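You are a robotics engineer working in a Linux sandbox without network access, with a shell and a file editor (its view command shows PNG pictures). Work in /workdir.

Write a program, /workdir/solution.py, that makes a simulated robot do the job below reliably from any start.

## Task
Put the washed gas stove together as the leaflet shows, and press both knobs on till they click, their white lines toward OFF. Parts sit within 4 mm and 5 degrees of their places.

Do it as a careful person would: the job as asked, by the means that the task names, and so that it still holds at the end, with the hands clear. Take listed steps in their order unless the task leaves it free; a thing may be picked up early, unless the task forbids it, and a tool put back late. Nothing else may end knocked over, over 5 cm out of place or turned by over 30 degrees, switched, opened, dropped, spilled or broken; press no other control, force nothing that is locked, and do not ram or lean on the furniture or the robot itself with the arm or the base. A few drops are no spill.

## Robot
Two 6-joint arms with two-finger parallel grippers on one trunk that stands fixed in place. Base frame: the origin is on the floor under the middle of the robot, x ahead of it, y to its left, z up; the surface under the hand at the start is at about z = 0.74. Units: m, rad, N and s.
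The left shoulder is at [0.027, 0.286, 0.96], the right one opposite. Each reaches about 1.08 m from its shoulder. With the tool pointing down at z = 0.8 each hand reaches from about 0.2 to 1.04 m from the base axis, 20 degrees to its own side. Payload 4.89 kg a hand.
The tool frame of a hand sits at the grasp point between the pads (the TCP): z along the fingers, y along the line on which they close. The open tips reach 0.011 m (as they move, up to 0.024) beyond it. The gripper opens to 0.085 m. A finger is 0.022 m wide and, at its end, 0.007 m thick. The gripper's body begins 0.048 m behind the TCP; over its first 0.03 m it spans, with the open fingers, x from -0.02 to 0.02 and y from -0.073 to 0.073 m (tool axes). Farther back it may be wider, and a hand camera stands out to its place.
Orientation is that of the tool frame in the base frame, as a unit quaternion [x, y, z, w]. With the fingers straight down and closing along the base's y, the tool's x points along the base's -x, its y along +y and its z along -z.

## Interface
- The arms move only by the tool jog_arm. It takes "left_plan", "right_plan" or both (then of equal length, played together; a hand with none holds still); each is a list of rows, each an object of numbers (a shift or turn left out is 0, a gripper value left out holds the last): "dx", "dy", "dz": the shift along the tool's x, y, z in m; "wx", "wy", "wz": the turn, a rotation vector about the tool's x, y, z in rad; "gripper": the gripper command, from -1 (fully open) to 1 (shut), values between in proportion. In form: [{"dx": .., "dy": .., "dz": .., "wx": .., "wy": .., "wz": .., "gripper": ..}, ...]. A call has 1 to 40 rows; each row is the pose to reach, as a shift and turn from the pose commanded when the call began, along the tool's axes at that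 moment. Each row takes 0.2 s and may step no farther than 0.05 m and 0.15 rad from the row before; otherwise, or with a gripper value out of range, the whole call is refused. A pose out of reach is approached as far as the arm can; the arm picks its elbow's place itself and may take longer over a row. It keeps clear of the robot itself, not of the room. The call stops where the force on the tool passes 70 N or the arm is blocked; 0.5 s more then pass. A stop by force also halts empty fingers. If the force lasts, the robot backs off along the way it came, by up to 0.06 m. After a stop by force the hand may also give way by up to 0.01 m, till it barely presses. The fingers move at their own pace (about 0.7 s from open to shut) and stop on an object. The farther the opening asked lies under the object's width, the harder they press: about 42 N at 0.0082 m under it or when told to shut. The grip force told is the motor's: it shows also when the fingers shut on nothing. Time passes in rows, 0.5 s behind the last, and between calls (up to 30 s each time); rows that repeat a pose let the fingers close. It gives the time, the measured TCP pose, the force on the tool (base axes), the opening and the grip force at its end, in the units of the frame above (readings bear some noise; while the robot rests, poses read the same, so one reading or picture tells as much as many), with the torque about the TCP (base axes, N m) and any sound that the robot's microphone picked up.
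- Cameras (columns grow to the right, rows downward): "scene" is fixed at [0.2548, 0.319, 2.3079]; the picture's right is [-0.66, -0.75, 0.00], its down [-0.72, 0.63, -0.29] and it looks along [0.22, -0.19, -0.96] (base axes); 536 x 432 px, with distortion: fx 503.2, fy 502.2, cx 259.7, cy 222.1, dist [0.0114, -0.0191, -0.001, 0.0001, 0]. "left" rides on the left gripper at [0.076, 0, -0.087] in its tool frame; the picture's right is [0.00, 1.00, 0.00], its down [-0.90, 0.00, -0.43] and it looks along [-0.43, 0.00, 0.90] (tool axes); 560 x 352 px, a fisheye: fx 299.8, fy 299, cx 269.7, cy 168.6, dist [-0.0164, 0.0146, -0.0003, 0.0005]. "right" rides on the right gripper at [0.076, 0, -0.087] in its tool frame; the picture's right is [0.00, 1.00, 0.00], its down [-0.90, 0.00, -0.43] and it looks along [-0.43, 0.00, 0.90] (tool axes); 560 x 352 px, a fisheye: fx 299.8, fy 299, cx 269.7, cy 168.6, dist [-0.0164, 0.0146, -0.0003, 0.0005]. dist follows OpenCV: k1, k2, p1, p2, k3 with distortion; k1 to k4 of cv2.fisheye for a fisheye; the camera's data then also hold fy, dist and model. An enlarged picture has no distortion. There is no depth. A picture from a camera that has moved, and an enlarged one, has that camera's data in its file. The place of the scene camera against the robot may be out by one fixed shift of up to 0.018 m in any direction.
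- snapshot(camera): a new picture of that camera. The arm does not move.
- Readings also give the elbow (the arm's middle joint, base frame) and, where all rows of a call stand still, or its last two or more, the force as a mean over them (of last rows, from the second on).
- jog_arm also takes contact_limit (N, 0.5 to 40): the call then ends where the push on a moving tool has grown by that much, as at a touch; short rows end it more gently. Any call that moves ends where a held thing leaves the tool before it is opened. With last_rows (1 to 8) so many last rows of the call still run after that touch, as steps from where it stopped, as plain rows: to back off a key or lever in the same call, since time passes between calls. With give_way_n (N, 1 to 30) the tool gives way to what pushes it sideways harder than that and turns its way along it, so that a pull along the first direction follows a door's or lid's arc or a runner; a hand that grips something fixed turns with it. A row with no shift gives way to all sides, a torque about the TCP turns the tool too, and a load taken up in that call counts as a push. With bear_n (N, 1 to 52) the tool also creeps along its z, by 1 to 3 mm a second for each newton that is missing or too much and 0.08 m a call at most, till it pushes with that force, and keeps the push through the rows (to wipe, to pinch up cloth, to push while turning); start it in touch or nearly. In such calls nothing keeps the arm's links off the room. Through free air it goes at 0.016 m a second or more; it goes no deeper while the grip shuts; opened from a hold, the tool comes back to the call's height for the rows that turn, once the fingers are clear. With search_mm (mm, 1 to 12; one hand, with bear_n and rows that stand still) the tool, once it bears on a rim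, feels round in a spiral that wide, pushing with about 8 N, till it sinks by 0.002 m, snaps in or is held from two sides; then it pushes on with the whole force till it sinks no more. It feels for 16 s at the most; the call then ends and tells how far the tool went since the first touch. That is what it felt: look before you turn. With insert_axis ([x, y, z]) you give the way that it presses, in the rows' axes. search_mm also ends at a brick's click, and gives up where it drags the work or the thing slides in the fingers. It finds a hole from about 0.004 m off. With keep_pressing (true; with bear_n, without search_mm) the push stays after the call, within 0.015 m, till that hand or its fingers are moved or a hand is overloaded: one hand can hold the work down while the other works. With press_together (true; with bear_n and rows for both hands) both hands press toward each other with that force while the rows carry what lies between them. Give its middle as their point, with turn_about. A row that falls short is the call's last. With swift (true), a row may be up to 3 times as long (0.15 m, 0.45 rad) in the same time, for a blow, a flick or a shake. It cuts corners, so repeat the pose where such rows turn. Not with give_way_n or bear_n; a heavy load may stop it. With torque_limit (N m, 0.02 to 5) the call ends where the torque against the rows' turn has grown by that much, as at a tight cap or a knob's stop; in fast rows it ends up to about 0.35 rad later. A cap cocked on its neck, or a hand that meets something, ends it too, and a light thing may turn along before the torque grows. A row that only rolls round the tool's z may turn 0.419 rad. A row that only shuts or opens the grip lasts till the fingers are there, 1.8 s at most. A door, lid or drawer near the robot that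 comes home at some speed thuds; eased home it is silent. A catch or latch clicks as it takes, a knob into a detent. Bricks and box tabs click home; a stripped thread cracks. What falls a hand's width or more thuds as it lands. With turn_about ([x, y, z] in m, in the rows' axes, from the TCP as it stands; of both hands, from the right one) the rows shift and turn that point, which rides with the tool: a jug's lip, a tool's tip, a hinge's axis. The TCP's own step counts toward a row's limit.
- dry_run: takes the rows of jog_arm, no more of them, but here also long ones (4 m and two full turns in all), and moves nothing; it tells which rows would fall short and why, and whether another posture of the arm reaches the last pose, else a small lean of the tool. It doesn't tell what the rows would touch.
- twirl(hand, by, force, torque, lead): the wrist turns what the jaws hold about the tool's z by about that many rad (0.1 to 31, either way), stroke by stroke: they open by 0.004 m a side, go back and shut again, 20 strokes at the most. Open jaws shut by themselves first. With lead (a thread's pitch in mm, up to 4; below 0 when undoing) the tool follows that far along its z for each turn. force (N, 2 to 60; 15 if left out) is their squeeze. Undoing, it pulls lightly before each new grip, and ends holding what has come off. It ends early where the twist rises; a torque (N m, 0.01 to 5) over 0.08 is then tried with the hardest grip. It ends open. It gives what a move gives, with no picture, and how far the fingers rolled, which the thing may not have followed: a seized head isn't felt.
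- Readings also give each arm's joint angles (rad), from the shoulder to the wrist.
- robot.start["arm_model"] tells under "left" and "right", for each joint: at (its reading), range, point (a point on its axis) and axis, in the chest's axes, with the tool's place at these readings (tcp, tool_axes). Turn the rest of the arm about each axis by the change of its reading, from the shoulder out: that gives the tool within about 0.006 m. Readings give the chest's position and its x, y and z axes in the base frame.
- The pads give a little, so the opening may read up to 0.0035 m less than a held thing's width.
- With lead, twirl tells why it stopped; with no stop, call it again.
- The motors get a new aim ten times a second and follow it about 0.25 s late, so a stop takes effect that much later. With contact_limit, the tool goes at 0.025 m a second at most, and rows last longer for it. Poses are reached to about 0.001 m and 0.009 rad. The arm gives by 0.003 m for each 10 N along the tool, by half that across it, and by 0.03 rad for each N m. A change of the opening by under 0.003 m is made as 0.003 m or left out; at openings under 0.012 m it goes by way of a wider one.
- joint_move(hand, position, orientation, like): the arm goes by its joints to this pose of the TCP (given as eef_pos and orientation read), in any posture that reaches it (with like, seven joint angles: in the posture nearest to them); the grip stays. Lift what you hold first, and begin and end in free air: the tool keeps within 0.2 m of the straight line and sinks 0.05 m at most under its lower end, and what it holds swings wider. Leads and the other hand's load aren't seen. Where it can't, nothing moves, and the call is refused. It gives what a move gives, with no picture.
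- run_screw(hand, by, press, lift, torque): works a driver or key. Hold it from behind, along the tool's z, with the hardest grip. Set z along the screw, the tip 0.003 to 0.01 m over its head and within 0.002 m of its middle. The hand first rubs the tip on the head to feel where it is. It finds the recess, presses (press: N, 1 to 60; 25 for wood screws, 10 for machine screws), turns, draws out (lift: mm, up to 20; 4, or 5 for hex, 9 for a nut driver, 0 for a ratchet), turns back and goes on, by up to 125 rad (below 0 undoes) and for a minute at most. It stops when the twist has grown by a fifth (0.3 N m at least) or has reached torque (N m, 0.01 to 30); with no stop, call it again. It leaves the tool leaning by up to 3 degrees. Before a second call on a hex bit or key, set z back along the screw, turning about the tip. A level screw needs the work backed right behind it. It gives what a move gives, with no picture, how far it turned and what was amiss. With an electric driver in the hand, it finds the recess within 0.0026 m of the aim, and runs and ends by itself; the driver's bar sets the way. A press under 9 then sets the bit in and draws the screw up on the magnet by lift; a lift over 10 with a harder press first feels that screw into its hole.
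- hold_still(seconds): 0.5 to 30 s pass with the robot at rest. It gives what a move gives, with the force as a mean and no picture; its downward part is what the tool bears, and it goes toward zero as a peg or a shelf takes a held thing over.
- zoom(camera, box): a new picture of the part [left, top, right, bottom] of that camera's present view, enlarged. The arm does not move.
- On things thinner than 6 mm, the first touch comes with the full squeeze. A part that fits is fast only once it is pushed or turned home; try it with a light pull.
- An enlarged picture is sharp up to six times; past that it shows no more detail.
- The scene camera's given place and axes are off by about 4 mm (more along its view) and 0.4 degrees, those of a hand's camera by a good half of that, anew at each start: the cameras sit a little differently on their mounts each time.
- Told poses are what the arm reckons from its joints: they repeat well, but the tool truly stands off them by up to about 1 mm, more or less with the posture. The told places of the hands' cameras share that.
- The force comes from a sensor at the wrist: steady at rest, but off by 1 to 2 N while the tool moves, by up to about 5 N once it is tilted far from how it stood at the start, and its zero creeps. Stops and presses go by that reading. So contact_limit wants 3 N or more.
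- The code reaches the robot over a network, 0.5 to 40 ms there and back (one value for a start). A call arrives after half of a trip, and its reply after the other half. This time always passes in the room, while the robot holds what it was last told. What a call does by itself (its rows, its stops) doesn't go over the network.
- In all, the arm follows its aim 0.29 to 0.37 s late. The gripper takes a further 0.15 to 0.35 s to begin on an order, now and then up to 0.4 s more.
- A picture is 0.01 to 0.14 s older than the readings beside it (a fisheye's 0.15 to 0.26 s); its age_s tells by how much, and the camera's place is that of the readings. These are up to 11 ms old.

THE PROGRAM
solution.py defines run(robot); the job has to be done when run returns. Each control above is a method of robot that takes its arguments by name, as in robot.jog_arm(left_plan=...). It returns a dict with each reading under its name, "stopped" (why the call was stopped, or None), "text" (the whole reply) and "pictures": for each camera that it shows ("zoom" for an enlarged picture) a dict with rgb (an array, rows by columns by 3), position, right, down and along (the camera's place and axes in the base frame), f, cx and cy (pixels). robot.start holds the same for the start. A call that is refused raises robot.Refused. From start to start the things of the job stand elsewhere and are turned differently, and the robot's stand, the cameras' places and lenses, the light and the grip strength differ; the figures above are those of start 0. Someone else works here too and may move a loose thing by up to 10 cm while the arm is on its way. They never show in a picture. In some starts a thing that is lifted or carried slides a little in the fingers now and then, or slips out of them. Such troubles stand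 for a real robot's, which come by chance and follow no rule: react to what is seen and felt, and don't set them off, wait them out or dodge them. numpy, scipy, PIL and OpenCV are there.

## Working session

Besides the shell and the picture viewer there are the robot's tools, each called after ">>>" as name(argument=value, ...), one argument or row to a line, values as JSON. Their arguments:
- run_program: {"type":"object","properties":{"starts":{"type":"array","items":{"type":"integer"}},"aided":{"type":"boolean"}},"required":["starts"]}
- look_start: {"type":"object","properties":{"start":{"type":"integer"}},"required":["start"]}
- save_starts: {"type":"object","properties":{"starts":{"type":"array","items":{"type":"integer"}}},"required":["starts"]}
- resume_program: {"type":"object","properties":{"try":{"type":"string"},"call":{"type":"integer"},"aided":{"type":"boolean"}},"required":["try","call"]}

Start 0 reads:
time: 0.0
left_eef_pos: [0.5907, 0.1514, 1.0346]
left_orientation: [0.0, 1.0, 0.0, -0.001]
left_wrist_force: [0.0, 0.0, 0.0]
left_ft_torque: [0.0, 0.0, 0.0]
left_width: 0.0853
left_finger_force: 0.0
left_joint angles: [0.241, 0.236, 0.0, 1.583, 1.819, 1.569, 0.241]
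left_elbow: [0.1549, 0.389, 1.3731]
right_eef_pos: [0.601, -0.3831, 1.0162]
right_orientation: [0.0, 1.0, -0.001, 0.0]
right_wrist_force: [0.0, 0.0, 0.0]
right_ft_torque: [0.0, 0.0, 0.0]
right_width: 0.0853
right_finger_force: 0.1
right_joint angles: [-0.18, 0.127, 0.0, 1.765, 1.892, 1.573, -0.18]
right_elbow: [0.1141, -0.423, 1.382]
chest position: [-0.0001, 0.0001, 0.9599]
chest axes: [[1.0, -0.0002, 0.0], [0.0002, 1.0, 0.0], [0.0, 0.0, 1.0]]
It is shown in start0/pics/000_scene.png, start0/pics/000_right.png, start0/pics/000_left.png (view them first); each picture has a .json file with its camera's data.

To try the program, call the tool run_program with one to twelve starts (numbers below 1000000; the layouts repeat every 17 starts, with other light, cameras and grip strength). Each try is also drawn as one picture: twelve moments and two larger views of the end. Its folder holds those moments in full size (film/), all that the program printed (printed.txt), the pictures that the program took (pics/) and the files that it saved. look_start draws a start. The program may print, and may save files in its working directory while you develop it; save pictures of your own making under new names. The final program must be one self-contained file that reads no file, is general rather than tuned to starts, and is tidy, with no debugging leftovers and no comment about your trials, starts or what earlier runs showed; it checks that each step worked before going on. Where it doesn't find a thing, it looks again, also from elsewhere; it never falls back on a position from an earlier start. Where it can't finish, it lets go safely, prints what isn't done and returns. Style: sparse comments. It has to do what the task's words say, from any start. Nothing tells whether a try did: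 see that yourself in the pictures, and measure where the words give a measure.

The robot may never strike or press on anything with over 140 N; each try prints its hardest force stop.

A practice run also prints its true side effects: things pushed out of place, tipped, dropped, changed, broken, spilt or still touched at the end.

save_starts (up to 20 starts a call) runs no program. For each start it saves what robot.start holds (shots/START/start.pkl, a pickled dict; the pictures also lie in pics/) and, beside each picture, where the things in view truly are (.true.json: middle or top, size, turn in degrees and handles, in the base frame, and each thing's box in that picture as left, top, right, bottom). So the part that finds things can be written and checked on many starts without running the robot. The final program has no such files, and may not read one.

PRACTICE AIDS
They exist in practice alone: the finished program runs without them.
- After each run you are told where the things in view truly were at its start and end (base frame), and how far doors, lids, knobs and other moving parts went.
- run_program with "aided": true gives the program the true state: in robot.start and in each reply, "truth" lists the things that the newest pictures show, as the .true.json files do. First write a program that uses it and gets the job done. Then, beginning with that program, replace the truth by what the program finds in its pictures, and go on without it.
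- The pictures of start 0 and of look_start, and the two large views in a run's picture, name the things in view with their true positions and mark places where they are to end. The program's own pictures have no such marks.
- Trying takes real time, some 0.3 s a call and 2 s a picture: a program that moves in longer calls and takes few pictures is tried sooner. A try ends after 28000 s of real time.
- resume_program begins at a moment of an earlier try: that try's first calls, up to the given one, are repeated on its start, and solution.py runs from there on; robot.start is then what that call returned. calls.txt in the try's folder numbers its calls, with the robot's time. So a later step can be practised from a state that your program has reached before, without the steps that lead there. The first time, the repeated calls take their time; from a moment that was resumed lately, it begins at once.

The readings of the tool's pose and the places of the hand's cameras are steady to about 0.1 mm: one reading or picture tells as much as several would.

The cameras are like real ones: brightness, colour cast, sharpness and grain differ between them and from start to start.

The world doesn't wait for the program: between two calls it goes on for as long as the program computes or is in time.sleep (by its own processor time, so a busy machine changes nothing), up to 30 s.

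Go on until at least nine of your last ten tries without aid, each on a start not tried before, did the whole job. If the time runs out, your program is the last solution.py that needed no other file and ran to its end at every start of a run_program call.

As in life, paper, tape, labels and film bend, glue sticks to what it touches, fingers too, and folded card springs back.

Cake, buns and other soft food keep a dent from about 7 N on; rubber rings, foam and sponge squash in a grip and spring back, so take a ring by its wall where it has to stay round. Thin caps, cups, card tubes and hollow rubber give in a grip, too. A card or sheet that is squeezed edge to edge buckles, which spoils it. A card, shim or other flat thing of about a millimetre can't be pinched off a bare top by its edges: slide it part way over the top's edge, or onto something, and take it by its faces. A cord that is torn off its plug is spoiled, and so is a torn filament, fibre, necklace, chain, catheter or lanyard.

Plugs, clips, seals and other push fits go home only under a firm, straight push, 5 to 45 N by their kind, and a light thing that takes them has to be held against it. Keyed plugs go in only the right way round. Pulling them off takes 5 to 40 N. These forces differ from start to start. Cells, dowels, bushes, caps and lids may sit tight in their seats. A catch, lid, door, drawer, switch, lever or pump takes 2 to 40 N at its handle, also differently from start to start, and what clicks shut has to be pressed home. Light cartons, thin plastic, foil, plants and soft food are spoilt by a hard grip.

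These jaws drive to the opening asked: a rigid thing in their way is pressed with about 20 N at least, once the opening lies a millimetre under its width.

```bash
cd /workdir; ls -laR . | head -50; cat start0/pics/*.json; nproc; python3 -V; pip list 2>/dev/null | head -50
```

```text
.:
total 16
drwxr-xr-x  4 agent agent 4096 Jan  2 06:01 .
drwxr-xr-x 22 root  root  4096 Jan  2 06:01 ..
drwxr-xr-x  2 agent agent 4096 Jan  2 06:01 pics
drwxr-xr-x  3 agent agent 4096 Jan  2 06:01 start0

./pics:
total 8
drwxr-xr-x 2 agent agent 4096 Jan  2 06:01 .
drwxr-xr-x 4 agent agent 4096 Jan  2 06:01 ..

./start0:
total 12
drwxr-xr-x 3 agent agent 4096 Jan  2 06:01 .
drwxr-xr-x 4 agent agent 4096 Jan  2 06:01 ..
drwxr-xr-x 2 agent agent 4096 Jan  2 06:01 pics

./start0/pics:
total 828
drwxr-xr-x 2 agent agent   4096 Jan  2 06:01 .
drwxr-xr-x 3 agent agent   4096 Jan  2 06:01 ..
-rw-r--r-- 1 agent agent    271 Jan  1  1970 000_left.json
-rw-r--r-- 1 agent agent 243239 Jan  1  1970 000_left.png
-rw-r--r-- 1 agent agent    274 Jan  1  1970 000_right.json
-rw-r--r-- 1 agent agent 263940 Jan  1  1970 000_right.png
-rw-r--r-- 1 agent agent    276 Jan  1  1970 000_scene.json
-rw-r--r-- 1 agent agent 314527 Jan  1  1970 000_scene.png
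{"position": [0.5145, 0.1514, 1.1228], "right": [0.0006, 1.0, -0.0025], "down": [0.9029, 0.0004, 0.4299], "along": [0.4299, -0.0025, -0.9029], "f": 299.8, "cx": 269.7, "cy": 168.6, "fy": 299.0, "dist": [-0.0164, 0.0146, -0.0003, 0.0005], "model": "fisheye", "age_s": 0.2}{"position": [0.5257, -0.3827, 1.1037], "right": [-0.0001, 1.0, -0.0042], "down": [0.9025, 0.0019, 0.4306], "along": [0.4306, -0.0038, -0.9025], "f": 299.8, "cx": 269.7, "cy": 168.6, "fy": 299.0, "dist": [-0.0164, 0.0146, -0.0003, 0.0005], "model": "fisheye", "age_s": 0.22}{"position": [0.2548, 0.319, 2.3079], "right": [-0.6608, -0.7506, 0.0], "down": [-0.7172, 0.6314, -0.2949], "along": [0.2214, -0.1949, -0.9555], "f": 503.2, "cx": 259.7, "cy": 222.1, "fy": 502.2, "dist": [0.0114, -0.0191, -0.001, 0.0001, 0], "model": "radial", "age_s": 0.099}2
Python 3.13.15
```

View /workdir/start0/pics/000_scene.png

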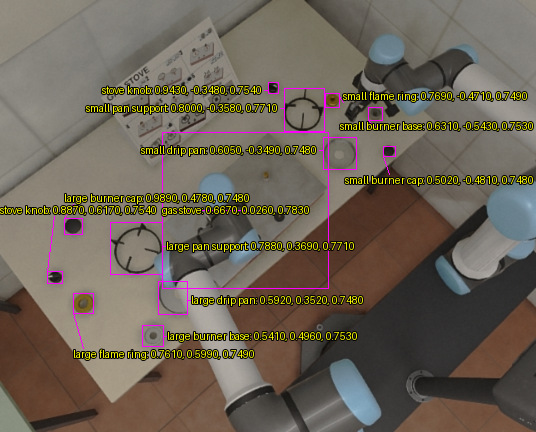

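View /workdir/start0/pics/000_right.png

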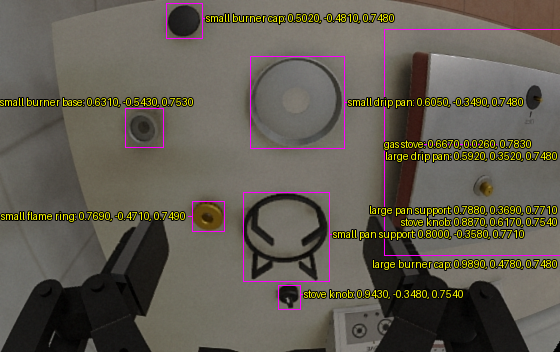

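View /workdir/start0/pics/000_left.png

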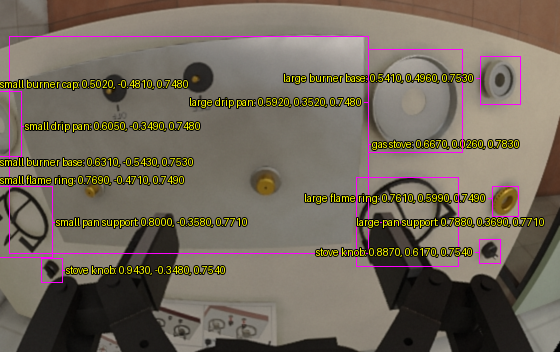

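>>> save_starts(
  starts=[0,1,2,3,4,5,6,7,8,9,10,11,12,13,14,15,16],
)

```text
shots/0: start.pkl, pics/000_scene.true.json, pics/000_right.true.json, pics/000_left.true.json
shots/1: start.pkl, pics/000_scene.true.json, pics/000_right.true.json, pics/000_left.true.json
shots/2: start.pkl, pics/000_scene.true.json, pics/000_right.true.json, pics/000_left.true.json
shots/3: start.pkl, pics/000_scene.true.json, pics/000_right.true.json, pics/000_left.true.json
shots/4: start.pkl, pics/000_scene.true.json, pics/000_right.true.json, pics/000_left.true.json
shots/5: start.pkl, pics/000_scene.true.json, pics/000_right.true.json, pics/000_left.true.json
shots/6: start.pkl, pics/000_scene.true.json, pics/000_right.true.json, pics/000_left.true.json
shots/7: start.pkl, pics/000_scene.true.json, pics/000_right.true.json, pics/000_left.true.json
shots/8: start.pkl, pics/000_scene.true.json, pics/000_right.true.json, pics/000_left.true.json
shots/9: start.pkl, pics/000_scene.true.json, pics/000_right.true.json, pics/000_left.true.json
shots/10: start.pkl, pics/000_scene.true.json, pics/000_right.true.json, pics/000_left.true.json
shots/11: start.pkl, pics/000_scene.true.json, pics/000_right.true.json, pics/000_left.true.json
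shots/12: start.pkl, pics/000_scene.true.json, pics/000_right.true.json, pics/000_left.true.json
shots/13: start.pkl, pics/000_scene.true.json, pics/000_right.true.json, pics/000_left.true.json
shots/14: start.pkl, pics/000_scene.true.json, pics/000_right.true.json, pics/000_left.true.json
shots/15: start.pkl, pics/000_scene.true.json, pics/000_right.true.json, pics/000_left.true.json
shots/16: start.pkl, pics/000_scene.true.json, pics/000_right.true.json, pics/000_left.true.json
```

```bash
cd /workdir; ls shots/0 shots/0/pics; cat shots/0/pics/000_scene.true.json; python3 -c "
import pickle
d=pickle.load(open('shots/0/start.pkl','rb'))
for k,v in d.items():
    if k=='pictures':
        for c,p in v.items(): print(c,{a:(b if a!='rgb' else b.shape) for a,b in p.items()})
    else: print(k,repr(v))
"; python3 -c "
import cv2,scipy,numpy;print(cv2.__version__,scipy.__version__,numpy.__version__)
import importlib
for m in ['matplotlib','sklearn','skimage','torch','numba','mujoco']:
    try: importlib.import_module(m);print(m,'ok')
    except Exception as e: print(m,'no')
"; free -g
```

```text
shots/0:
pics
start.pkl

shots/0/pics:
000_left.json
000_left.png
000_left.true.json
000_right.json
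000_right.png
000_right.true.json
000_scene.json
000_scene.png
000_scene.true.json
{"time_s": 0.0, "things": [{"name": "gas stove", "centre": [0.667, 0.026, 0.783], "size": [0.464, 0.297, 0.086], "yaw": -87.0, "tilt": 0, "foot_top_z": [0.74, 0.826], "box": [162, 132, 328, 288]}, {"name": "large drip pan", "centre": [0.592, 0.352, 0.748], "size": [0.136, 0.136, 0.016], "yaw": -90.0, "tilt": 0, "foot_top_z": [0.74, 0.756], "box": [158, 281, 187, 314]}, {"name": "large burner base", "centre": [0.541, 0.496, 0.753], "size": [0.06, 0.06, 0.026], "yaw": -100.0, "tilt": 0, "foot_top_z": [0.74, 0.766], "box": [142, 325, 163, 346]}, {"name": "large flame ring", "centre": [0.761, 0.599, 0.749], "size": [0.06, 0.06, 0.018], "yaw": -50.0, "tilt": 0, "foot_top_z": [0.74, 0.758], "box": [73, 293, 93, 313]}, {"name": "large burner cap", "centre": [0.989, 0.478, 0.748], "size": [0.052, 0.052, 0.016], "yaw": 75.0, "tilt": 0, "foot_top_z": [0.74, 0.756], "box": [64, 218, 82, 234]}, {"name": "large pan support", "centre": [0.788, 0.369, 0.771], "size": [0.151, 0.151, 0.063], "yaw": -101.0, "tilt": 0, "foot_top_z": [0.74, 0.803], "box": [110, 222, 162, 274]}, {"name": "small drip pan", "centre": [0.605, -0.349, 0.748], "size": [0.112, 0.112, 0.016], "yaw": -163.0, "tilt": 0, "foot_top_z": [0.74, 0.756], "box": [323, 137, 356, 169]}, {"name": "small burner base", "centre": [0.631, -0.543, 0.753], "size": [0.046, 0.046, 0.026], "yaw": 177.0, "tilt": 0, "foot_top_z": [0.74, 0.766], "box": [368, 107, 382, 120]}, {"name": "small flame ring", "centre": [0.769, -0.471, 0.749], "size": [0.046, 0.046, 0.018], "yaw": 113.0, "tilt": 0, "foot_top_z": [0.74, 0.758], "box": [325, 93, 339, 107]}, {"name": "small burner cap", "centre": [0.502, -0.481, 0.748], "size": [0.038, 0.038, 0.016], "yaw": -47.0, "tilt":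 0, "foot_top_z": [0.74, 0.756], "box": [383, 146, 395, 156]}, {"name": "small pan support", "centre": [0.8, -0.358, 0.771], "size": [0.127, 0.127, 0.063], "yaw": -92.0, "tilt": 0, "foot_top_z": [0.74, 0.803], "box": [284, 88, 324, 131]}, {"name": "stove knob", "centre": [0.887, 0.617, 0.754], "size": [0.036, 0.036, 0.029], "yaw": -29.0, "tilt": 0, "foot_top_z": [0.74, 0.769], "box": [47, 271, 62, 283]}, {"name": "stove knob", "centre": [0.943, -0.348, 0.754], "size": [0.036, 0.036, 0.029], "yaw": 105.0, "tilt": 0, "foot_top_z": [0.74, 0.769], "box": [268, 82, 278, 93]}]}stopped None
text 'time: 0.0\nleft_eef_pos: [0.5907, 0.1514, 1.0346]\nleft_orientation: [0.0, 1.0, 0.0, -0.001]\nleft_wrist_force: [0.0, 0.0, 0.0]\nleft_ft_torque: [0.0, 0.0, 0.0]\nleft_width: 0.0853\nleft_finger_force: 0.0\nleft_joint angles: [0.241, 0.236, 0.0, 1.583, 1.819, 1.569, 0.241]\nleft_elbow: [0.1549, 0.389, 1.3731]\nright_eef_pos: [0.601, -0.3831, 1.0162]\nright_orientation: [0.0, 1.0, -0.001, 0.0]\nright_wrist_force: [0.0, 0.0, 0.0]\nright_ft_torque: [0.0, 0.0, 0.0]\nright_width: 0.0853\nright_finger_force: 0.1\nright_joint angles: [-0.18, 0.127, 0.0, 1.765, 1.892, 1.573, -0.18]\nright_elbow: [0.1141, -0.423, 1.382]\nchest position: [-0.0001, 0.0001, 0.9599]\nchest axes: [[1.0, -0.0002, 0.0], [0.0002, 1.0, 0.0], [0.0, 0.0, 1.0]]'
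time 0.0
left_eef_pos [0.5907, 0.1514, 1.0346]
left_orientation [0.0, 1.0, 0.0, -0.001]
left_wrist_force [0.0, 0.0, 0.0]
left_ft_torque [0.0, 0.0, 0.0]
left_width 0.0853
left_finger_force 0.0
left_joint angles [0.241, 0.236, 0.0, 1.583, 1.819, 1.569, 0.241]
left_elbow [0.1549, 0.389, 1.3731]
right_eef_pos [0.601, -0.3831, 1.0162]
right_orientation [0.0, 1.0, -0.001, 0.0]
right_wrist_force [0.0, 0.0, 0.0]
right_ft_torque [0.0, 0.0, 0.0]
right_width 0.0853
right_finger_force 0.1
right_joint angles [-0.18, 0.127, 0.0, 1.765, 1.892, 1.573, -0.18]
right_elbow [0.1141, -0.423, 1.382]
chest position [-0.0001, 0.0001, 0.9599]
chest axes [[1.0, -0.0002, 0.0], [0.0002, 1.0, 0.0], [0.0, 0.0, 1.0]]
scene {'position': array([0.2548, 0.319 , 2.3079]), 'right': array([-0.6608, -0.7506,  0.    ]), 'down': array([-0.7172,  0.6314, -0.2949]), 'along': array([ 0.2214, -0.1949, -0.9555]), 'f': 503.2, 'cx': 259.7, 'cy': 222.1, 'fy': 502.2, 'dist': array([ 0.0114, -0.0191, -0.001 ,  0.0001,  0.    ]), 'model': 'radial', 'age_s': 0.099, 'rgb': (432, 536, 3)}
right {'position': array([ 0.5257, -0.3827,  1.1037]), 'right': array([-1.0e-04,  1.0e+00, -4.2e-03]), 'down': array([0.9025, 0.0019, 0.4306]), 'along': array([ 0.4306, -0.0038, -0.9025]), 'f': 299.8, 'cx': 269.7, 'cy': 168.6, 'fy': 299.0, 'dist': array([-0.0164,  0.0146, -0.0003,  0.0005]), 'model': 'fisheye', 'age_s': 0.22, 'rgb': (352, 560, 3)}
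left {'position': array([0.5145, 0.1514, 1.1228]), 'right': array([ 6.0e-04,  1.0e+00, -2.5e-03]), 'down': array([9.029e-01, 4.000e-04, 4.299e-01]), 'along': array([ 0.4299, -0.0025, -0.9029]), 'f': 299.8, 'cx': 269.7, 'cy': 168.6, 'fy': 299.0, 'dist': array([-0.0164,  0.0146, -0.0003,  0.0005]), 'model': 'fisheye', 'age_s': 0.2, 'rgb': (352, 560, 3)}
arm_model {'left': {'at': [0.24068, 0.23632, 0.0, 1.58354, 1.81916, 1.56975, 0.24068], 'range': [[-2.96706, 2.96706], [-1.65806, 1.95477], [0.0, 0.0], [0.03491, 2.86234], [-1.15192, 4.76475], [-2.96706, 2.96706], [-3.05433, 3.05433]], 'point': [[0.06, 0.42, 0.0], [0.0271, 0.286, 0.0], [0.0271, 0.286, 0.0], [0.155, 0.3895, 0.4132], [0.5239, 0.2989, 0.3166], [0.4936, 0.1756, 0.3166], [0.5907, 0.1516, 0.2165]], 'axis': [[0.0, 0.0, -1.0], [0.2384, 0.9712, 0.0], [0.0, 0.0, 0.0], [0.2384, 0.9712, 0.0], [-0.2384, -0.9712, 0.0], [0.9712, -0.2384, -0.0007], [0.0009, 0.0008, 1.0]], 'slides': [False, False, False, False, False, False, False], 'tcp': [0.5905, 0.1515, 0.0744], 'tool_axes': [[-1.0, 0.0001, 0.0009], [0.0001, 1.0, -0.0008], [-0.0009, -0.0008, -1.0]]}, 'right': {'at': [-0.17994, 0.12671, 0.0, 1.76488, 1.89176, 1.57307, -0.18047], 'range': [[-2.96706, 2.96706], [-1.65806, 1.95477], [0.0, 0.0], [0.03491, 2.86234], [-1.15192, 4.76475], [-2.96706, 2.96706], [-3.05433, 3.05433]], 'point': [[0.06, -0.42, 0.0], [0.0847, -0.2842, 0.0], [0.0847, -0.2842, 0.0], [0.1141, -0.4227, 0.4216], [0.4801, -0.4893, 0.298], [0.5028, -0.3643, 0.298], [0.6012, -0.3825, 0.198]], 'axis': [[0.0, 0.0, 1.0], [0.1789, 0.9839, 0.0], [0.0, 0.0, 0.0], [0.1789, 0.9839, 0.0], [-0.1789, -0.9839, 0.0], [-0.9839, 0.1789, -0.0001], [-0.0003, -0.0023, -1.0]], 'slides': [False, False, False, False, False, False, False], 'tcp': [0.6012, -0.3828, 0.0559], 'tool_axes':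 [[-1.0, -0.0005, 0.0003], [-0.0005, 1.0, -0.0023], [-0.0003, -0.0023, -1.0]]}}
4.12.0 1.16.1 2.3.5
matplotlib no
sklearn no
skimage no
torch no
numba no
mujoco ok
               total        used        free      shared  buff/cache   available
Mem:               3           0           3           0           0           3
Swap:              0           0           0
```

```bash
cd /workdir; mkdir -p v; cat > tools.py <<'E'
import pickle, json, numpy as np, cv2
def start(i): return pickle.load(open(f'/workdir/shots/{i}/start.pkl','rb'))
def truth(i):
    out={}
    for c in ['scene','left','right']:
        for t in json.load(open(f'/workdir/shots/{i}/pics/000_{c}.true.json'))['things']:
            out[(t['name'],tuple(t['centre']))]=t
    return list(out.values())
def save(name,rgb,s=1):
    if s!=1: rgb=cv2.resize(rgb,None,fx=s,fy=s,interpolation=cv2.INTER_CUBIC)
    cv2.imwrite(f'/workdir/v/{name}.png',rgb[...,::-1])
def grid(ims,n):
    h=max(i.shape[0] for i in ims);w=max(i.shape[1] for i in ims)
    m=(len(ims)+n-1)//n
    G=np.zeros((m*h,n*w,3),np.uint8)
    for k,i in enumerate(ims):
        if i.ndim==2: i=np.dstack([i]*3)
        G[k//n*h:k//n*h+i.shape[0],k%n*w:k%n*w+i.shape[1]]=i
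    return G
E
python3 -c "
from tools import *
save('a',grid([start(i)['pictures']['scene']['rgb'] for i in range(9)],3))
save('b',grid([start(i)['pictures']['scene']['rgb'] for i in range(9,17)],3))
for i in range(17):
    s=start(i)
    print(i,s['left_eef_pos'],s['right_eef_pos'],s['pictures']['scene']['position'],s['chest position'])
    for t in truth(i): print('   ',t['name'],t['centre'],t['size'],t['yaw'],t['tilt'],[ (k,t[k]) for k in t if k not in ('name','centre','size','yaw','tilt','box','foot_top_z')])
"
```

```text
0 [0.5907, 0.1514, 1.0346] [0.601, -0.3831, 1.0162] [0.2548 0.319  2.3079] [-0.0001, 0.0001, 0.9599]
    gas stove [0.667, 0.026, 0.783] [0.464, 0.297, 0.086] -87.0 0 []
    large drip pan [0.592, 0.352, 0.748] [0.136, 0.136, 0.016] -90.0 0 []
    large burner base [0.541, 0.496, 0.753] [0.06, 0.06, 0.026] -100.0 0 []
    large flame ring [0.761, 0.599, 0.749] [0.06, 0.06, 0.018] -50.0 0 []
    large burner cap [0.989, 0.478, 0.748] [0.052, 0.052, 0.016] 75.0 0 []
    large pan support [0.788, 0.369, 0.771] [0.151, 0.151, 0.063] -101.0 0 []
    small drip pan [0.605, -0.349, 0.748] [0.112, 0.112, 0.016] -163.0 0 []
    small burner base [0.631, -0.543, 0.753] [0.046, 0.046, 0.026] 177.0 0 []
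    small flame ring [0.769, -0.471, 0.749] [0.046, 0.046, 0.018] 113.0 0 []
    small burner cap [0.502, -0.481, 0.748] [0.038, 0.038, 0.016] -47.0 0 []
    small pan support [0.8, -0.358, 0.771] [0.127, 0.127, 0.063] -92.0 0 []
    stove knob [0.887, 0.617, 0.754] [0.036, 0.036, 0.029] -29.0 0 []
    stove knob [0.943, -0.348, 0.754] [0.036, 0.036, 0.029] 105.0 0 []
1 [0.55, 0.1075, 1.1009] [0.5409, -0.3861, 1.0866] [ 0.4961 -0.0323  1.9973] [0.0001, 0.0, 0.9599]
    gas stove [0.734, -0.068, 0.783] [0.464, 0.297, 0.086] -176.0 0 []
    large drip pan [0.589, 0.332, 0.748] [0.136, 0.136, 0.016] -110.0 0 []
    large burner base [0.562, 0.523, 0.753] [0.06, 0.06, 0.026] 177.0 0 []
    large flame ring [0.755, 0.341, 0.749] [0.06, 0.06, 0.018] 149.0 0 []
    large burner cap [0.838, 0.453, 0.748] [0.052, 0.052, 0.016] 149.0 0 []
    large pan support [0.895, 0.319, 0.771] [0.151, 0.151, 0.063] -89.0 0 []
    small drip pan [0.563, -0.34, 0.748] [0.112, 0.112, 0.016] 82.0 0 []
    small burner base [0.766, -0.395, 0.753] [0.046, 0.046, 0.026] 117.0 0 []
    small flame ring [0.548, -0.602, 0.749] [0.046, 0.046, 0.018] 66.0 0 []
    small burner cap [0.67, -0.272, 0.748] [0.038, 0.038, 0.016] -10.0 0 []
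    small pan support [0.926, -0.365, 0.771] [0.127, 0.127, 0.063] 103.0 0 []
    stove knob [0.796, 0.553, 0.754] [0.036, 0.036, 0.029] -22.0 0 []
    stove knob [0.844, -0.559, 0.754] [0.036, 0.036, 0.029] 45.0 0 []
2 [0.536, 0.1651, 1.0917] [0.495, -0.2627, 1.122] [0.2015 0.4576 2.2946] [0.0001, -0.0001, 0.96]
    gas stove [0.578, 0.122, 0.783] [0.464, 0.297, 0.086] -92.0 0 []
    large drip pan [0.535, 0.469, 0.748] [0.136, 0.136, 0.016] -88.0 0 []
    large burner base [0.435, 0.64, 0.753] [0.06, 0.06, 0.026] -93.0 0 []
    large flame ring [0.751, 0.636, 0.749] [0.06, 0.06, 0.018] -149.0 0 []
    large burner cap [0.556, 0.714, 0.748] [0.052, 0.052, 0.016] -117.0 0 []
    large pan support [0.708, 0.458, 0.771] [0.151, 0.151, 0.063] -86.0 0 []
    small drip pan [0.634, -0.266, 0.748] [0.112, 0.112, 0.016] -66.0 0 []
    small burner base [0.43, -0.494, 0.753] [0.046, 0.046, 0.026] 26.0 0 []
    small flame ring [0.749, -0.303, 0.749] [0.046, 0.046, 0.018] -100.0 0 []
    small burner cap [0.844, -0.351, 0.748] [0.038, 0.038, 0.016] -99.0 0 []
    small pan support [0.851, -0.177, 0.771] [0.127, 0.127, 0.063] -75.0 0 []
    stove knob [0.529, 0.637, 0.754] [0.036, 0.036, 0.029] 57.0 0 []
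    stove knob [0.692, -0.459, 0.754] [0.036, 0.036, 0.029] 120.0 0 []
3 [0.59, 0.2431, 1.1076] [0.6394, -0.2579, 1.0861] [0.4209 0.307  2.0038] [-0.0, -0.0, 0.9599]
    gas stove [0.729, 0.095, 0.783] [0.464, 0.297, 0.086] -86.0 0 []
    large drip pan [0.692, 0.554, 0.748] [0.136, 0.136, 0.016] -170.0 0 []
    large burner base [0.54, 0.544, 0.753] [0.06, 0.06, 0.026] 36.0 0 []
    large flame ring [0.624, 0.706, 0.749] [0.06, 0.06, 0.018] -6.0 0 []
    large burner cap [0.793, 0.736, 0.748] [0.052, 0.052, 0.016] -117.0 0 []
    large pan support [0.891, 0.493, 0.771] [0.151, 0.151, 0.063] -100.0 0 []
    small drip pan [0.538, -0.251, 0.748] [0.112, 0.112, 0.016] -87.0 0 []
    small burner base [0.489, -0.416, 0.753] [0.046, 0.046, 0.026] 47.0 0 []
    small flame ring [0.722, -0.295, 0.749] [0.046, 0.046, 0.018] 124.0 0 []
    small burner cap [0.683, -0.217, 0.748] [0.038, 0.038, 0.016] 62.0 0 []
    small pan support [0.867, -0.354, 0.771] [0.127, 0.127, 0.063] 179.0 0 []
    stove knob [0.919, 0.644, 0.754] [0.036, 0.036, 0.029] 45.0 0 []
    stove knob [0.857, -0.223, 0.754] [0.036, 0.036, 0.029] -101.0 0 []
4 [0.6381, 0.1494, 1.0677] [0.5994, -0.3909, 1.0977] [0.1654 0.3675 2.2485] [-0.0001, -0.0001, 0.9599]
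    gas stove [0.642, 0.01, 0.783] [0.464, 0.297, 0.086] -90.0 0 []
    large drip pan [0.582, 0.343, 0.748] [0.136, 0.136, 0.016] 90.0 0 []
    large burner base [0.492, 0.49, 0.753] [0.06, 0.06, 0.026] -172.0 0 []
    large flame ring [0.608, 0.576, 0.749] [0.06, 0.06, 0.018] 93.0 0 []
    large burner cap [0.854, 0.507, 0.748] [0.052, 0.052, 0.016] 92.0 0 []
    large pan support [0.754, 0.374, 0.771] [0.151, 0.151, 0.063] 97.0 0 []
    small drip pan [0.545, -0.326, 0.748] [0.112, 0.112, 0.016] -52.0 0 []
    small burner base [0.469, -0.513, 0.753] [0.046, 0.046, 0.026] -177.0 0 []
    small flame ring [0.681, -0.539, 0.749] [0.046, 0.046, 0.018] 108.0 0 []
    small burner cap [0.732, -0.282, 0.748] [0.038, 0.038, 0.016] -154.0 0 []
    small pan support [0.893, -0.34, 0.771] [0.127, 0.127, 0.063] 176.0 0 []
    stove knob [0.832, 0.188, 0.754] [0.036, 0.036, 0.029] -166.0 0 []
    stove knob [0.594, -0.535, 0.754] [0.036, 0.036, 0.029] -68.0 0 []
5 [0.5461, 0.127, 1.0373] [0.6031, -0.3589, 1.0384] [0.1732 1.2162 1.6534] [0.0, -0.0, 0.9601]
    gas stove [0.773, 0.071, 0.783] [0.464, 0.297, 0.086] 6.0 0 []
    large drip pan [0.675, 0.422, 0.748] [0.136, 0.136, 0.016] -101.0 0 []
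    large burner base [0.738, 0.68, 0.753] [0.06, 0.06, 0.026] 71.0 0 []
    large flame ring [0.85, 0.545, 0.749] [0.06, 0.06, 0.018] -2.0 0 []
    large burner cap [0.596, 0.549, 0.748] [0.052, 0.052, 0.016] 96.0 0 []
    large pan support [0.854, 0.395, 0.771] [0.151, 0.151, 0.063] -90.0 0 []
    small drip pan [0.68, -0.293, 0.748] [0.112, 0.112, 0.016] -47.0 0 []
    small burner base [0.553, -0.362, 0.753] [0.046, 0.046, 0.026] 97.0 0 []
    small flame ring [0.902, -0.495, 0.749] [0.046, 0.046, 0.018] -9.0 0 []
    small burner cap [0.9, -0.152, 0.748] [0.038, 0.038, 0.016] 54.0 0 []
    small pan support [0.939, -0.329, 0.771] [0.127, 0.127, 0.063] 27.0 0 []
    stove knob [0.693, 0.59, 0.754] [0.036, 0.036, 0.029] 57.0 0 []
    stove knob [0.579, -0.551, 0.754] [0.036, 0.036, 0.029] 10.0 0 []
6 [0.5885, 0.1042, 1.0247] [0.5917, -0.3574, 1.1141] [0.4939 0.1507 2.0059] [0.0, -0.0, 0.9602]
    gas stove [0.695, -0.091, 0.783] [0.464, 0.297, 0.086] -88.0 0 []
    large drip pan [0.664, 0.251, 0.748] [0.136, 0.136, 0.016] -91.0 0 []
    large burner base [0.567, 0.435, 0.753] [0.06, 0.06, 0.026] 107.0 0 []
    large flame ring [0.834, 0.526, 0.749] [0.06, 0.06, 0.018] 128.0 0 []
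    large burner cap [0.877, 0.431, 0.748] [0.052, 0.052, 0.016] -114.0 0 []
    large pan support [0.872, 0.256, 0.771] [0.151, 0.151, 0.063] -82.0 0 []
    small drip pan [0.665, -0.441, 0.748] [0.112, 0.112, 0.016] 60.0 0 []
    small burner base [0.584, -0.57, 0.753] [0.046, 0.046, 0.026] 141.0 0 []
    small flame ring [0.678, -0.62, 0.749] [0.046, 0.046, 0.018] 32.0 0 []
    small burner cap [0.861, -0.697, 0.748] [0.038, 0.038, 0.016] -179.0 0 []
    small pan support [0.823, -0.467, 0.771] [0.127, 0.127, 0.063] -179.0 0 []
    stove knob [0.669, 0.389, 0.754] [0.036, 0.036, 0.029] 146.0 0 []
    stove knob [0.911, -0.279, 0.754] [0.036, 0.036, 0.029] -26.0 0 []
7 [0.5348, 0.1702, 1.0251] [0.5819, -0.3237, 1.1093] [0.4176 0.1987 1.9997] [0.0002, -0.0001, 0.96]
    gas stove [0.729, 0.09, 0.783] [0.464, 0.297, 0.086] 1.0 0 []
    large drip pan [0.548, 0.354, 0.748] [0.136, 0.136, 0.016] 28.0 0 []
    large burner base [0.65, 0.553, 0.753] [0.06, 0.06, 0.026] -44.0 0 []
    large flame ring [0.859, 0.601, 0.749] [0.06, 0.06, 0.018] 20.0 0 []
    large burner cap [0.742, 0.541, 0.748] [0.052, 0.052, 0.016] 73.0 0 []
    large pan support [0.904, 0.357, 0.771] [0.151, 0.151, 0.063] 81.0 0 []
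    small drip pan [0.588, -0.447, 0.748] [0.112, 0.112, 0.016] -80.0 0 []
    small burner base [0.635, -0.597, 0.753] [0.046, 0.046, 0.026] 116.0 0 []
    small flame ring [0.661, -0.28, 0.749] [0.046, 0.046, 0.018] -46.0 0 []
    small burner cap [0.752, -0.406, 0.748] [0.038, 0.038, 0.016] -29.0 0 []
    small pan support [0.887, -0.283, 0.771] [0.127, 0.127, 0.063] -71.0 0 []
    stove knob [0.71, 0.317, 0.754] [0.036, 0.036, 0.029] 30.0 0 []
    stove knob [0.961, -0.459, 0.754] [0.036, 0.036, 0.029] -60.0 0 []
8 [0.5525, 0.094, 1.0605] [0.4635, -0.386, 1.0453] [0.118  0.123  2.2869] [-0.0001, -0.0001, 0.96]
    gas stove [0.645, 0.009, 0.783] [0.464, 0.297, 0.086] -88.0 0 []
    large drip pan [0.533, 0.338, 0.748] [0.136, 0.136, 0.016] 172.0 0 []
    large burner base [0.524, 0.512, 0.753] [0.06, 0.06, 0.026] 175.0 0 []
    large flame ring [0.609, 0.495, 0.749] [0.06, 0.06, 0.018] -107.0 0 []
    large burner cap [0.634, 0.617, 0.748] [0.052, 0.052, 0.016] 158.0 0 []
    large pan support [0.843, 0.369, 0.771] [0.151, 0.151, 0.063] -102.0 0 []
    small drip pan [0.575, -0.359, 0.748] [0.112, 0.112, 0.016] -84.0 0 []
    small burner base [0.512, -0.466, 0.753] [0.046, 0.046, 0.026] 171.0 0 []
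    small flame ring [0.933, -0.378, 0.749] [0.046, 0.046, 0.018] 26.0 0 []
    small burner cap [0.588, -0.488, 0.748] [0.038, 0.038, 0.016] -155.0 0 []
    small pan support [0.735, -0.353, 0.771] [0.127, 0.127, 0.063] 71.0 0 []
    stove knob [0.912, 0.57, 0.754] [0.036, 0.036, 0.029] 1.0 0 []
    stove knob [0.801, -0.494, 0.754] [0.036, 0.036, 0.029] -57.0 0 []
9 [0.5823, 0.122, 1.1086] [0.4956, -0.4158, 1.0331] [ 0.3504 -0.2336  1.9477] [-0.0001, -0.0001, 0.96]
    gas stove [0.642, -0.04, 0.783] [0.464, 0.297, 0.086] -90.0 0 []
    large drip pan [0.522, 0.345, 0.748] [0.136, 0.136, 0.016] -91.0 0 []
    large burner base [0.521, 0.499, 0.753] [0.06, 0.06, 0.026] -170.0 0 []
    large flame ring [0.96, 0.454, 0.749] [0.06, 0.06, 0.018] -42.0 0 []
    large burner cap [0.922, 0.285, 0.748] [0.052, 0.052, 0.016] 129.0 0 []
    large pan support [0.721, 0.305, 0.771] [0.151, 0.151, 0.063] -169.0 0 []
    small drip pan [0.504, -0.375, 0.748] [0.112, 0.112, 0.016] 47.0 0 []
    small burner base [0.482, -0.536, 0.753] [0.046, 0.046, 0.026] 2.0 0 []
    small flame ring [0.722, -0.571, 0.749] [0.046, 0.046, 0.018] -90.0 0 []
    small burner cap [0.645, -0.317, 0.748] [0.038, 0.038, 0.016] 126.0 0 []
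    small pan support [0.822, -0.444, 0.771] [0.127, 0.127, 0.063] 9.0 0 []
    stove knob [0.616, 0.558, 0.754] [0.036, 0.036, 0.029] -3.0 0 []
    stove knob [0.529, -0.612, 0.754] [0.036, 0.036, 0.029] -29.0 0 []
10 [0.5513, 0.1017, 1.1111] [0.4853, -0.358, 1.0437] [0.551  0.0565 1.994 ] [0.0001, -0.0, 0.9601]
    gas stove [0.781, 0.009, 0.783] [0.464, 0.297, 0.086] -90.0 0 []
    large drip pan [0.622, 0.384, 0.748] [0.136, 0.136, 0.016] -86.0 0 []
    large burner base [0.641, 0.524, 0.753] [0.06, 0.06, 0.026] 62.0 0 []
    large flame ring [0.986, 0.361, 0.749] [0.06, 0.06, 0.018] 135.0 0 []
    large burner cap [0.965, 0.459, 0.748] [0.052, 0.052, 0.016] 2.0 0 []
    large pan support [0.83, 0.405, 0.771] [0.151, 0.151, 0.063] -172.0 0 []
    small drip pan [0.684, -0.336, 0.748] [0.112, 0.112, 0.016] 179.0 0 []
    small burner base [0.615, -0.449, 0.753] [0.046, 0.046, 0.026] 118.0 0 []
    small flame ring [0.884, -0.47, 0.749] [0.046, 0.046, 0.018] 150.0 0 []
    small burner cap [0.802, -0.535, 0.748] [0.038, 0.038, 0.016] 33.0 0 []
    small pan support [0.908, -0.317, 0.771] [0.127, 0.127, 0.063] 85.0 0 []
    stove knob [0.751, 0.583, 0.754] [0.036, 0.036, 0.029] 3.0 0 []
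    stove knob [0.898, -0.564, 0.754] [0.036, 0.036, 0.029] -47.0 0 []
11 [0.6226, 0.2994, 1.0299] [0.5684, -0.218, 1.1163] [0.3746 0.1759 2.0054] [0.0, 0.0001, 0.96]
    gas stove [0.694, 0.091, 0.783] [0.464, 0.297, 0.086] -91.0 0 []
    large drip pan [0.549, 0.43, 0.748] [0.136, 0.136, 0.016] -86.0 0 []
    large burner base [0.557, 0.67, 0.753] [0.06, 0.06, 0.026] 145.0 0 []
    large flame ring [0.858, 0.648, 0.749] [0.06, 0.06, 0.018] 92.0 0 []
    large burner cap [0.963, 0.376, 0.748] [0.052, 0.052, 0.016] 70.0 0 []
    large pan support [0.768, 0.437, 0.771] [0.151, 0.151, 0.063] -92.0 0 []
    small drip pan [0.591, -0.344, 0.748] [0.112, 0.112, 0.016] 11.0 0 []
    small burner base [0.767, -0.424, 0.753] [0.046, 0.046, 0.026] 94.0 0 []
    small flame ring [0.909, -0.454, 0.749] [0.046, 0.046, 0.018] -4.0 0 []
    small burner cap [0.942, -0.183, 0.748] [0.038, 0.038, 0.016] -142.0 0 []
    small pan support [0.799, -0.296, 0.771] [0.127, 0.127, 0.063] -19.0 0 []
    stove knob [0.675, 0.575, 0.754] [0.036, 0.036, 0.029] -28.0 0 []
    stove knob [0.634, -0.203, 0.754] [0.036, 0.036, 0.029] -64.0 0 []
12 [0.5545, 0.0817, 1.0236] [0.6073, -0.3991, 1.0411] [0.5164 0.2997 1.9373] [-0.0001, 0.0001, 0.96]
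    gas stove [0.736, -0.036, 0.783] [0.464, 0.297, 0.086] -90.0 0 []
    large drip pan [0.568, 0.3, 0.748] [0.136, 0.136, 0.016] -9.0 0 []
    large burner base [0.546, 0.485, 0.753] [0.06, 0.06, 0.026] -161.0 0 []
    large flame ring [0.633, 0.466, 0.749] [0.06, 0.06, 0.018] 6.0 0 []
    large burner cap [0.759, 0.469, 0.748] [0.052, 0.052, 0.016] -75.0 0 []
    large pan support [0.768, 0.304, 0.771] [0.151, 0.151, 0.063] 177.0 0 []
    small drip pan [0.549, -0.349, 0.748] [0.112, 0.112, 0.016] -86.0 0 []
    small burner base [0.527, -0.527, 0.753] [0.046, 0.046, 0.026] -70.0 0 []
    small flame ring [0.703, -0.533, 0.749] [0.046, 0.046, 0.018] -50.0 0 []
    small burner cap [0.612, -0.661, 0.748] [0.038, 0.038, 0.016] 106.0 0 []
    small pan support [0.843, -0.463, 0.771] [0.127, 0.127, 0.063] -45.0 0 []
    stove knob [1.0, 0.324, 0.754] [0.036, 0.036, 0.029] 97.0 0 []
    stove knob [0.673, -0.433, 0.754] [0.036, 0.036, 0.029] 178.0 0 []
13 [0.6209, 0.1424, 1.0668] [0.6196, -0.3776, 1.0879] [0.3586 0.1442 2.0138] [-0.0, 0.0001, 0.96]
    gas stove [0.535, 0.067, 0.783] [0.464, 0.297, 0.086] -87.0 0 []
    large drip pan [0.565, 0.5, 0.748] [0.136, 0.136, 0.016] -108.0 0 []
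    large burner base [0.427, 0.692, 0.753] [0.06, 0.06, 0.026] -6.0 0 []
    large flame ring [0.668, 0.665, 0.749] [0.06, 0.06, 0.018] -71.0 0 []
    large burner cap [0.531, 0.661, 0.748] [0.052, 0.052, 0.016] 152.0 0 []
    large pan support [0.797, 0.478, 0.771] [0.151, 0.151, 0.063] 3.0 0 []
    small drip pan [0.503, -0.43, 0.748] [0.112, 0.112, 0.016] 109.0 0 []
    small burner base [0.656, -0.465, 0.753] [0.046, 0.046, 0.026] -115.0 0 []
    small flame ring [0.483, -0.265, 0.749] [0.046, 0.046, 0.018] 51.0 0 []
    small burner cap [0.668, -0.377, 0.748] [0.038, 0.038, 0.016] 158.0 0 []
    small pan support [0.82, -0.219, 0.771] [0.127, 0.127, 0.063] 0.0 0 []
    stove knob [0.934, 0.51, 0.754] [0.036, 0.036, 0.029] -99.0 0 []
    stove knob [0.735, -0.386, 0.754] [0.036, 0.036, 0.029] 106.0 0 []
    leaflet [0.97, 0.081, 0.873] [0.42, 0.193, 0.265] -96.0 0 []
14 [0.5605, 0.0152, 1.0661] [0.5707, -0.4708, 1.0535] [0.193  0.5918 1.8184] [0.0002, -0.0001, 0.9601]
    gas stove [0.603, 0.011, 0.783] [0.464, 0.297, 0.086] -88.0 0 []
    large drip pan [0.642, 0.37, 0.748] [0.136, 0.136, 0.016] -17.0 0 []
    large burner base [0.464, 0.474, 0.753] [0.06, 0.06, 0.026] -60.0 0 []
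    large flame ring [0.431, 0.345, 0.749] [0.06, 0.06, 0.018] -175.0 0 []
    large burner cap [0.751, 0.6, 0.748] [0.052, 0.052, 0.016] -116.0 0 []
    large pan support [0.831, 0.431, 0.771] [0.151, 0.151, 0.063] -85.0 0 []
    small drip pan [0.439, -0.459, 0.748] [0.112, 0.112, 0.016] 13.0 0 []
    small burner base [0.608, -0.392, 0.753] [0.046, 0.046, 0.026] -11.0 0 []
    small flame ring [0.491, -0.587, 0.749] [0.046, 0.046, 0.018] -55.0 0 []
    small burner cap [0.5, -0.286, 0.748] [0.038, 0.038, 0.016] 20.0 0 []
    small pan support [0.791, -0.33, 0.771] [0.127, 0.127, 0.063] -16.0 0 []
    stove knob [0.675, 0.53, 0.754] [0.036, 0.036, 0.029] -111.0 0 []
    stove knob [0.71, -0.625, 0.754] [0.036, 0.036, 0.029] -17.0 0 []
15 [0.5761, 0.1876, 1.0414] [0.6598, -0.3889, 1.0638] [0.4321 0.1392 2.021 ] [-0.0002, 0.0002, 0.9599]
    gas stove [0.679, 0.04, 0.783] [0.464, 0.297, 0.086] -92.0 0 []
    large drip pan [0.662, 0.416, 0.748] [0.136, 0.136, 0.016] 177.0 0 []
    large burner base [0.593, 0.624, 0.753] [0.06, 0.06, 0.026] 120.0 0 []
    large flame ring [0.713, 0.574, 0.749] [0.06, 0.06, 0.018] 80.0 0 []
    large burner cap [0.854, 0.593, 0.748] [0.052, 0.052, 0.016] -174.0 0 []
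    large pan support [0.972, 0.342, 0.771] [0.151, 0.151, 0.063] 4.0 0 []
    small drip pan [0.595, -0.565, 0.748] [0.112, 0.112, 0.016] -111.0 0 []
    small burner base [0.629, -0.445, 0.753] [0.046, 0.046, 0.026] 15.0 0 []
    small flame ring [0.808, -0.303, 0.749] [0.046, 0.046, 0.018] -15.0 0 []
    small burner cap [0.733, -0.438, 0.748] [0.038, 0.038, 0.016] -97.0 0 []
    small pan support [0.926, -0.344, 0.771] [0.127, 0.127, 0.063] 179.0 0 []
    stove knob [0.843, 0.331, 0.754] [0.036, 0.036, 0.029] -139.0 0 []
    stove knob [0.604, -0.299, 0.754] [0.036, 0.036, 0.029] -143.0 0 []
16 [0.5489, 0.1124, 1.0303] [0.5565, -0.3045, 1.0948] [0.3212 1.2058 1.7133] [-0.0, -0.0001, 0.96]
    gas stove [0.769, 0.022, 0.783] [0.464, 0.297, 0.086] 0.0 0 []
    large drip pan [0.665, 0.398, 0.748] [0.136, 0.136, 0.016] -171.0 0 []
    large burner base [0.702, 0.623, 0.753] [0.06, 0.06, 0.026] -53.0 0 []
    large flame ring [0.976, 0.591, 0.749] [0.06, 0.06, 0.018] 3.0 0 []
    large burner cap [0.748, 0.255, 0.748] [0.052, 0.052, 0.016] 76.0 0 []
    large pan support [0.91, 0.424, 0.771] [0.151, 0.151, 0.063] -120.0 0 []
    small drip pan [0.62, -0.32, 0.748] [0.112, 0.112, 0.016] 6.0 0 []
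    small burner base [0.87, -0.495, 0.753] [0.046, 0.046, 0.026] 146.0 0 []
    small flame ring [1.011, -0.189, 0.749] [0.046, 0.046, 0.018] 94.0 0 []
    small burner cap [0.776, -0.485, 0.748] [0.038, 0.038, 0.016] -13.0 0 []
    small pan support [0.771, -0.238, 0.771] [0.127, 0.127, 0.063] -179.0 0 []
    stove knob [0.847, 0.278, 0.754] [0.036, 0.036, 0.029] 113.0 0 []
    stove knob [0.977, -0.382, 0.754] [0.036, 0.036, 0.029] 11.0 0 []
```

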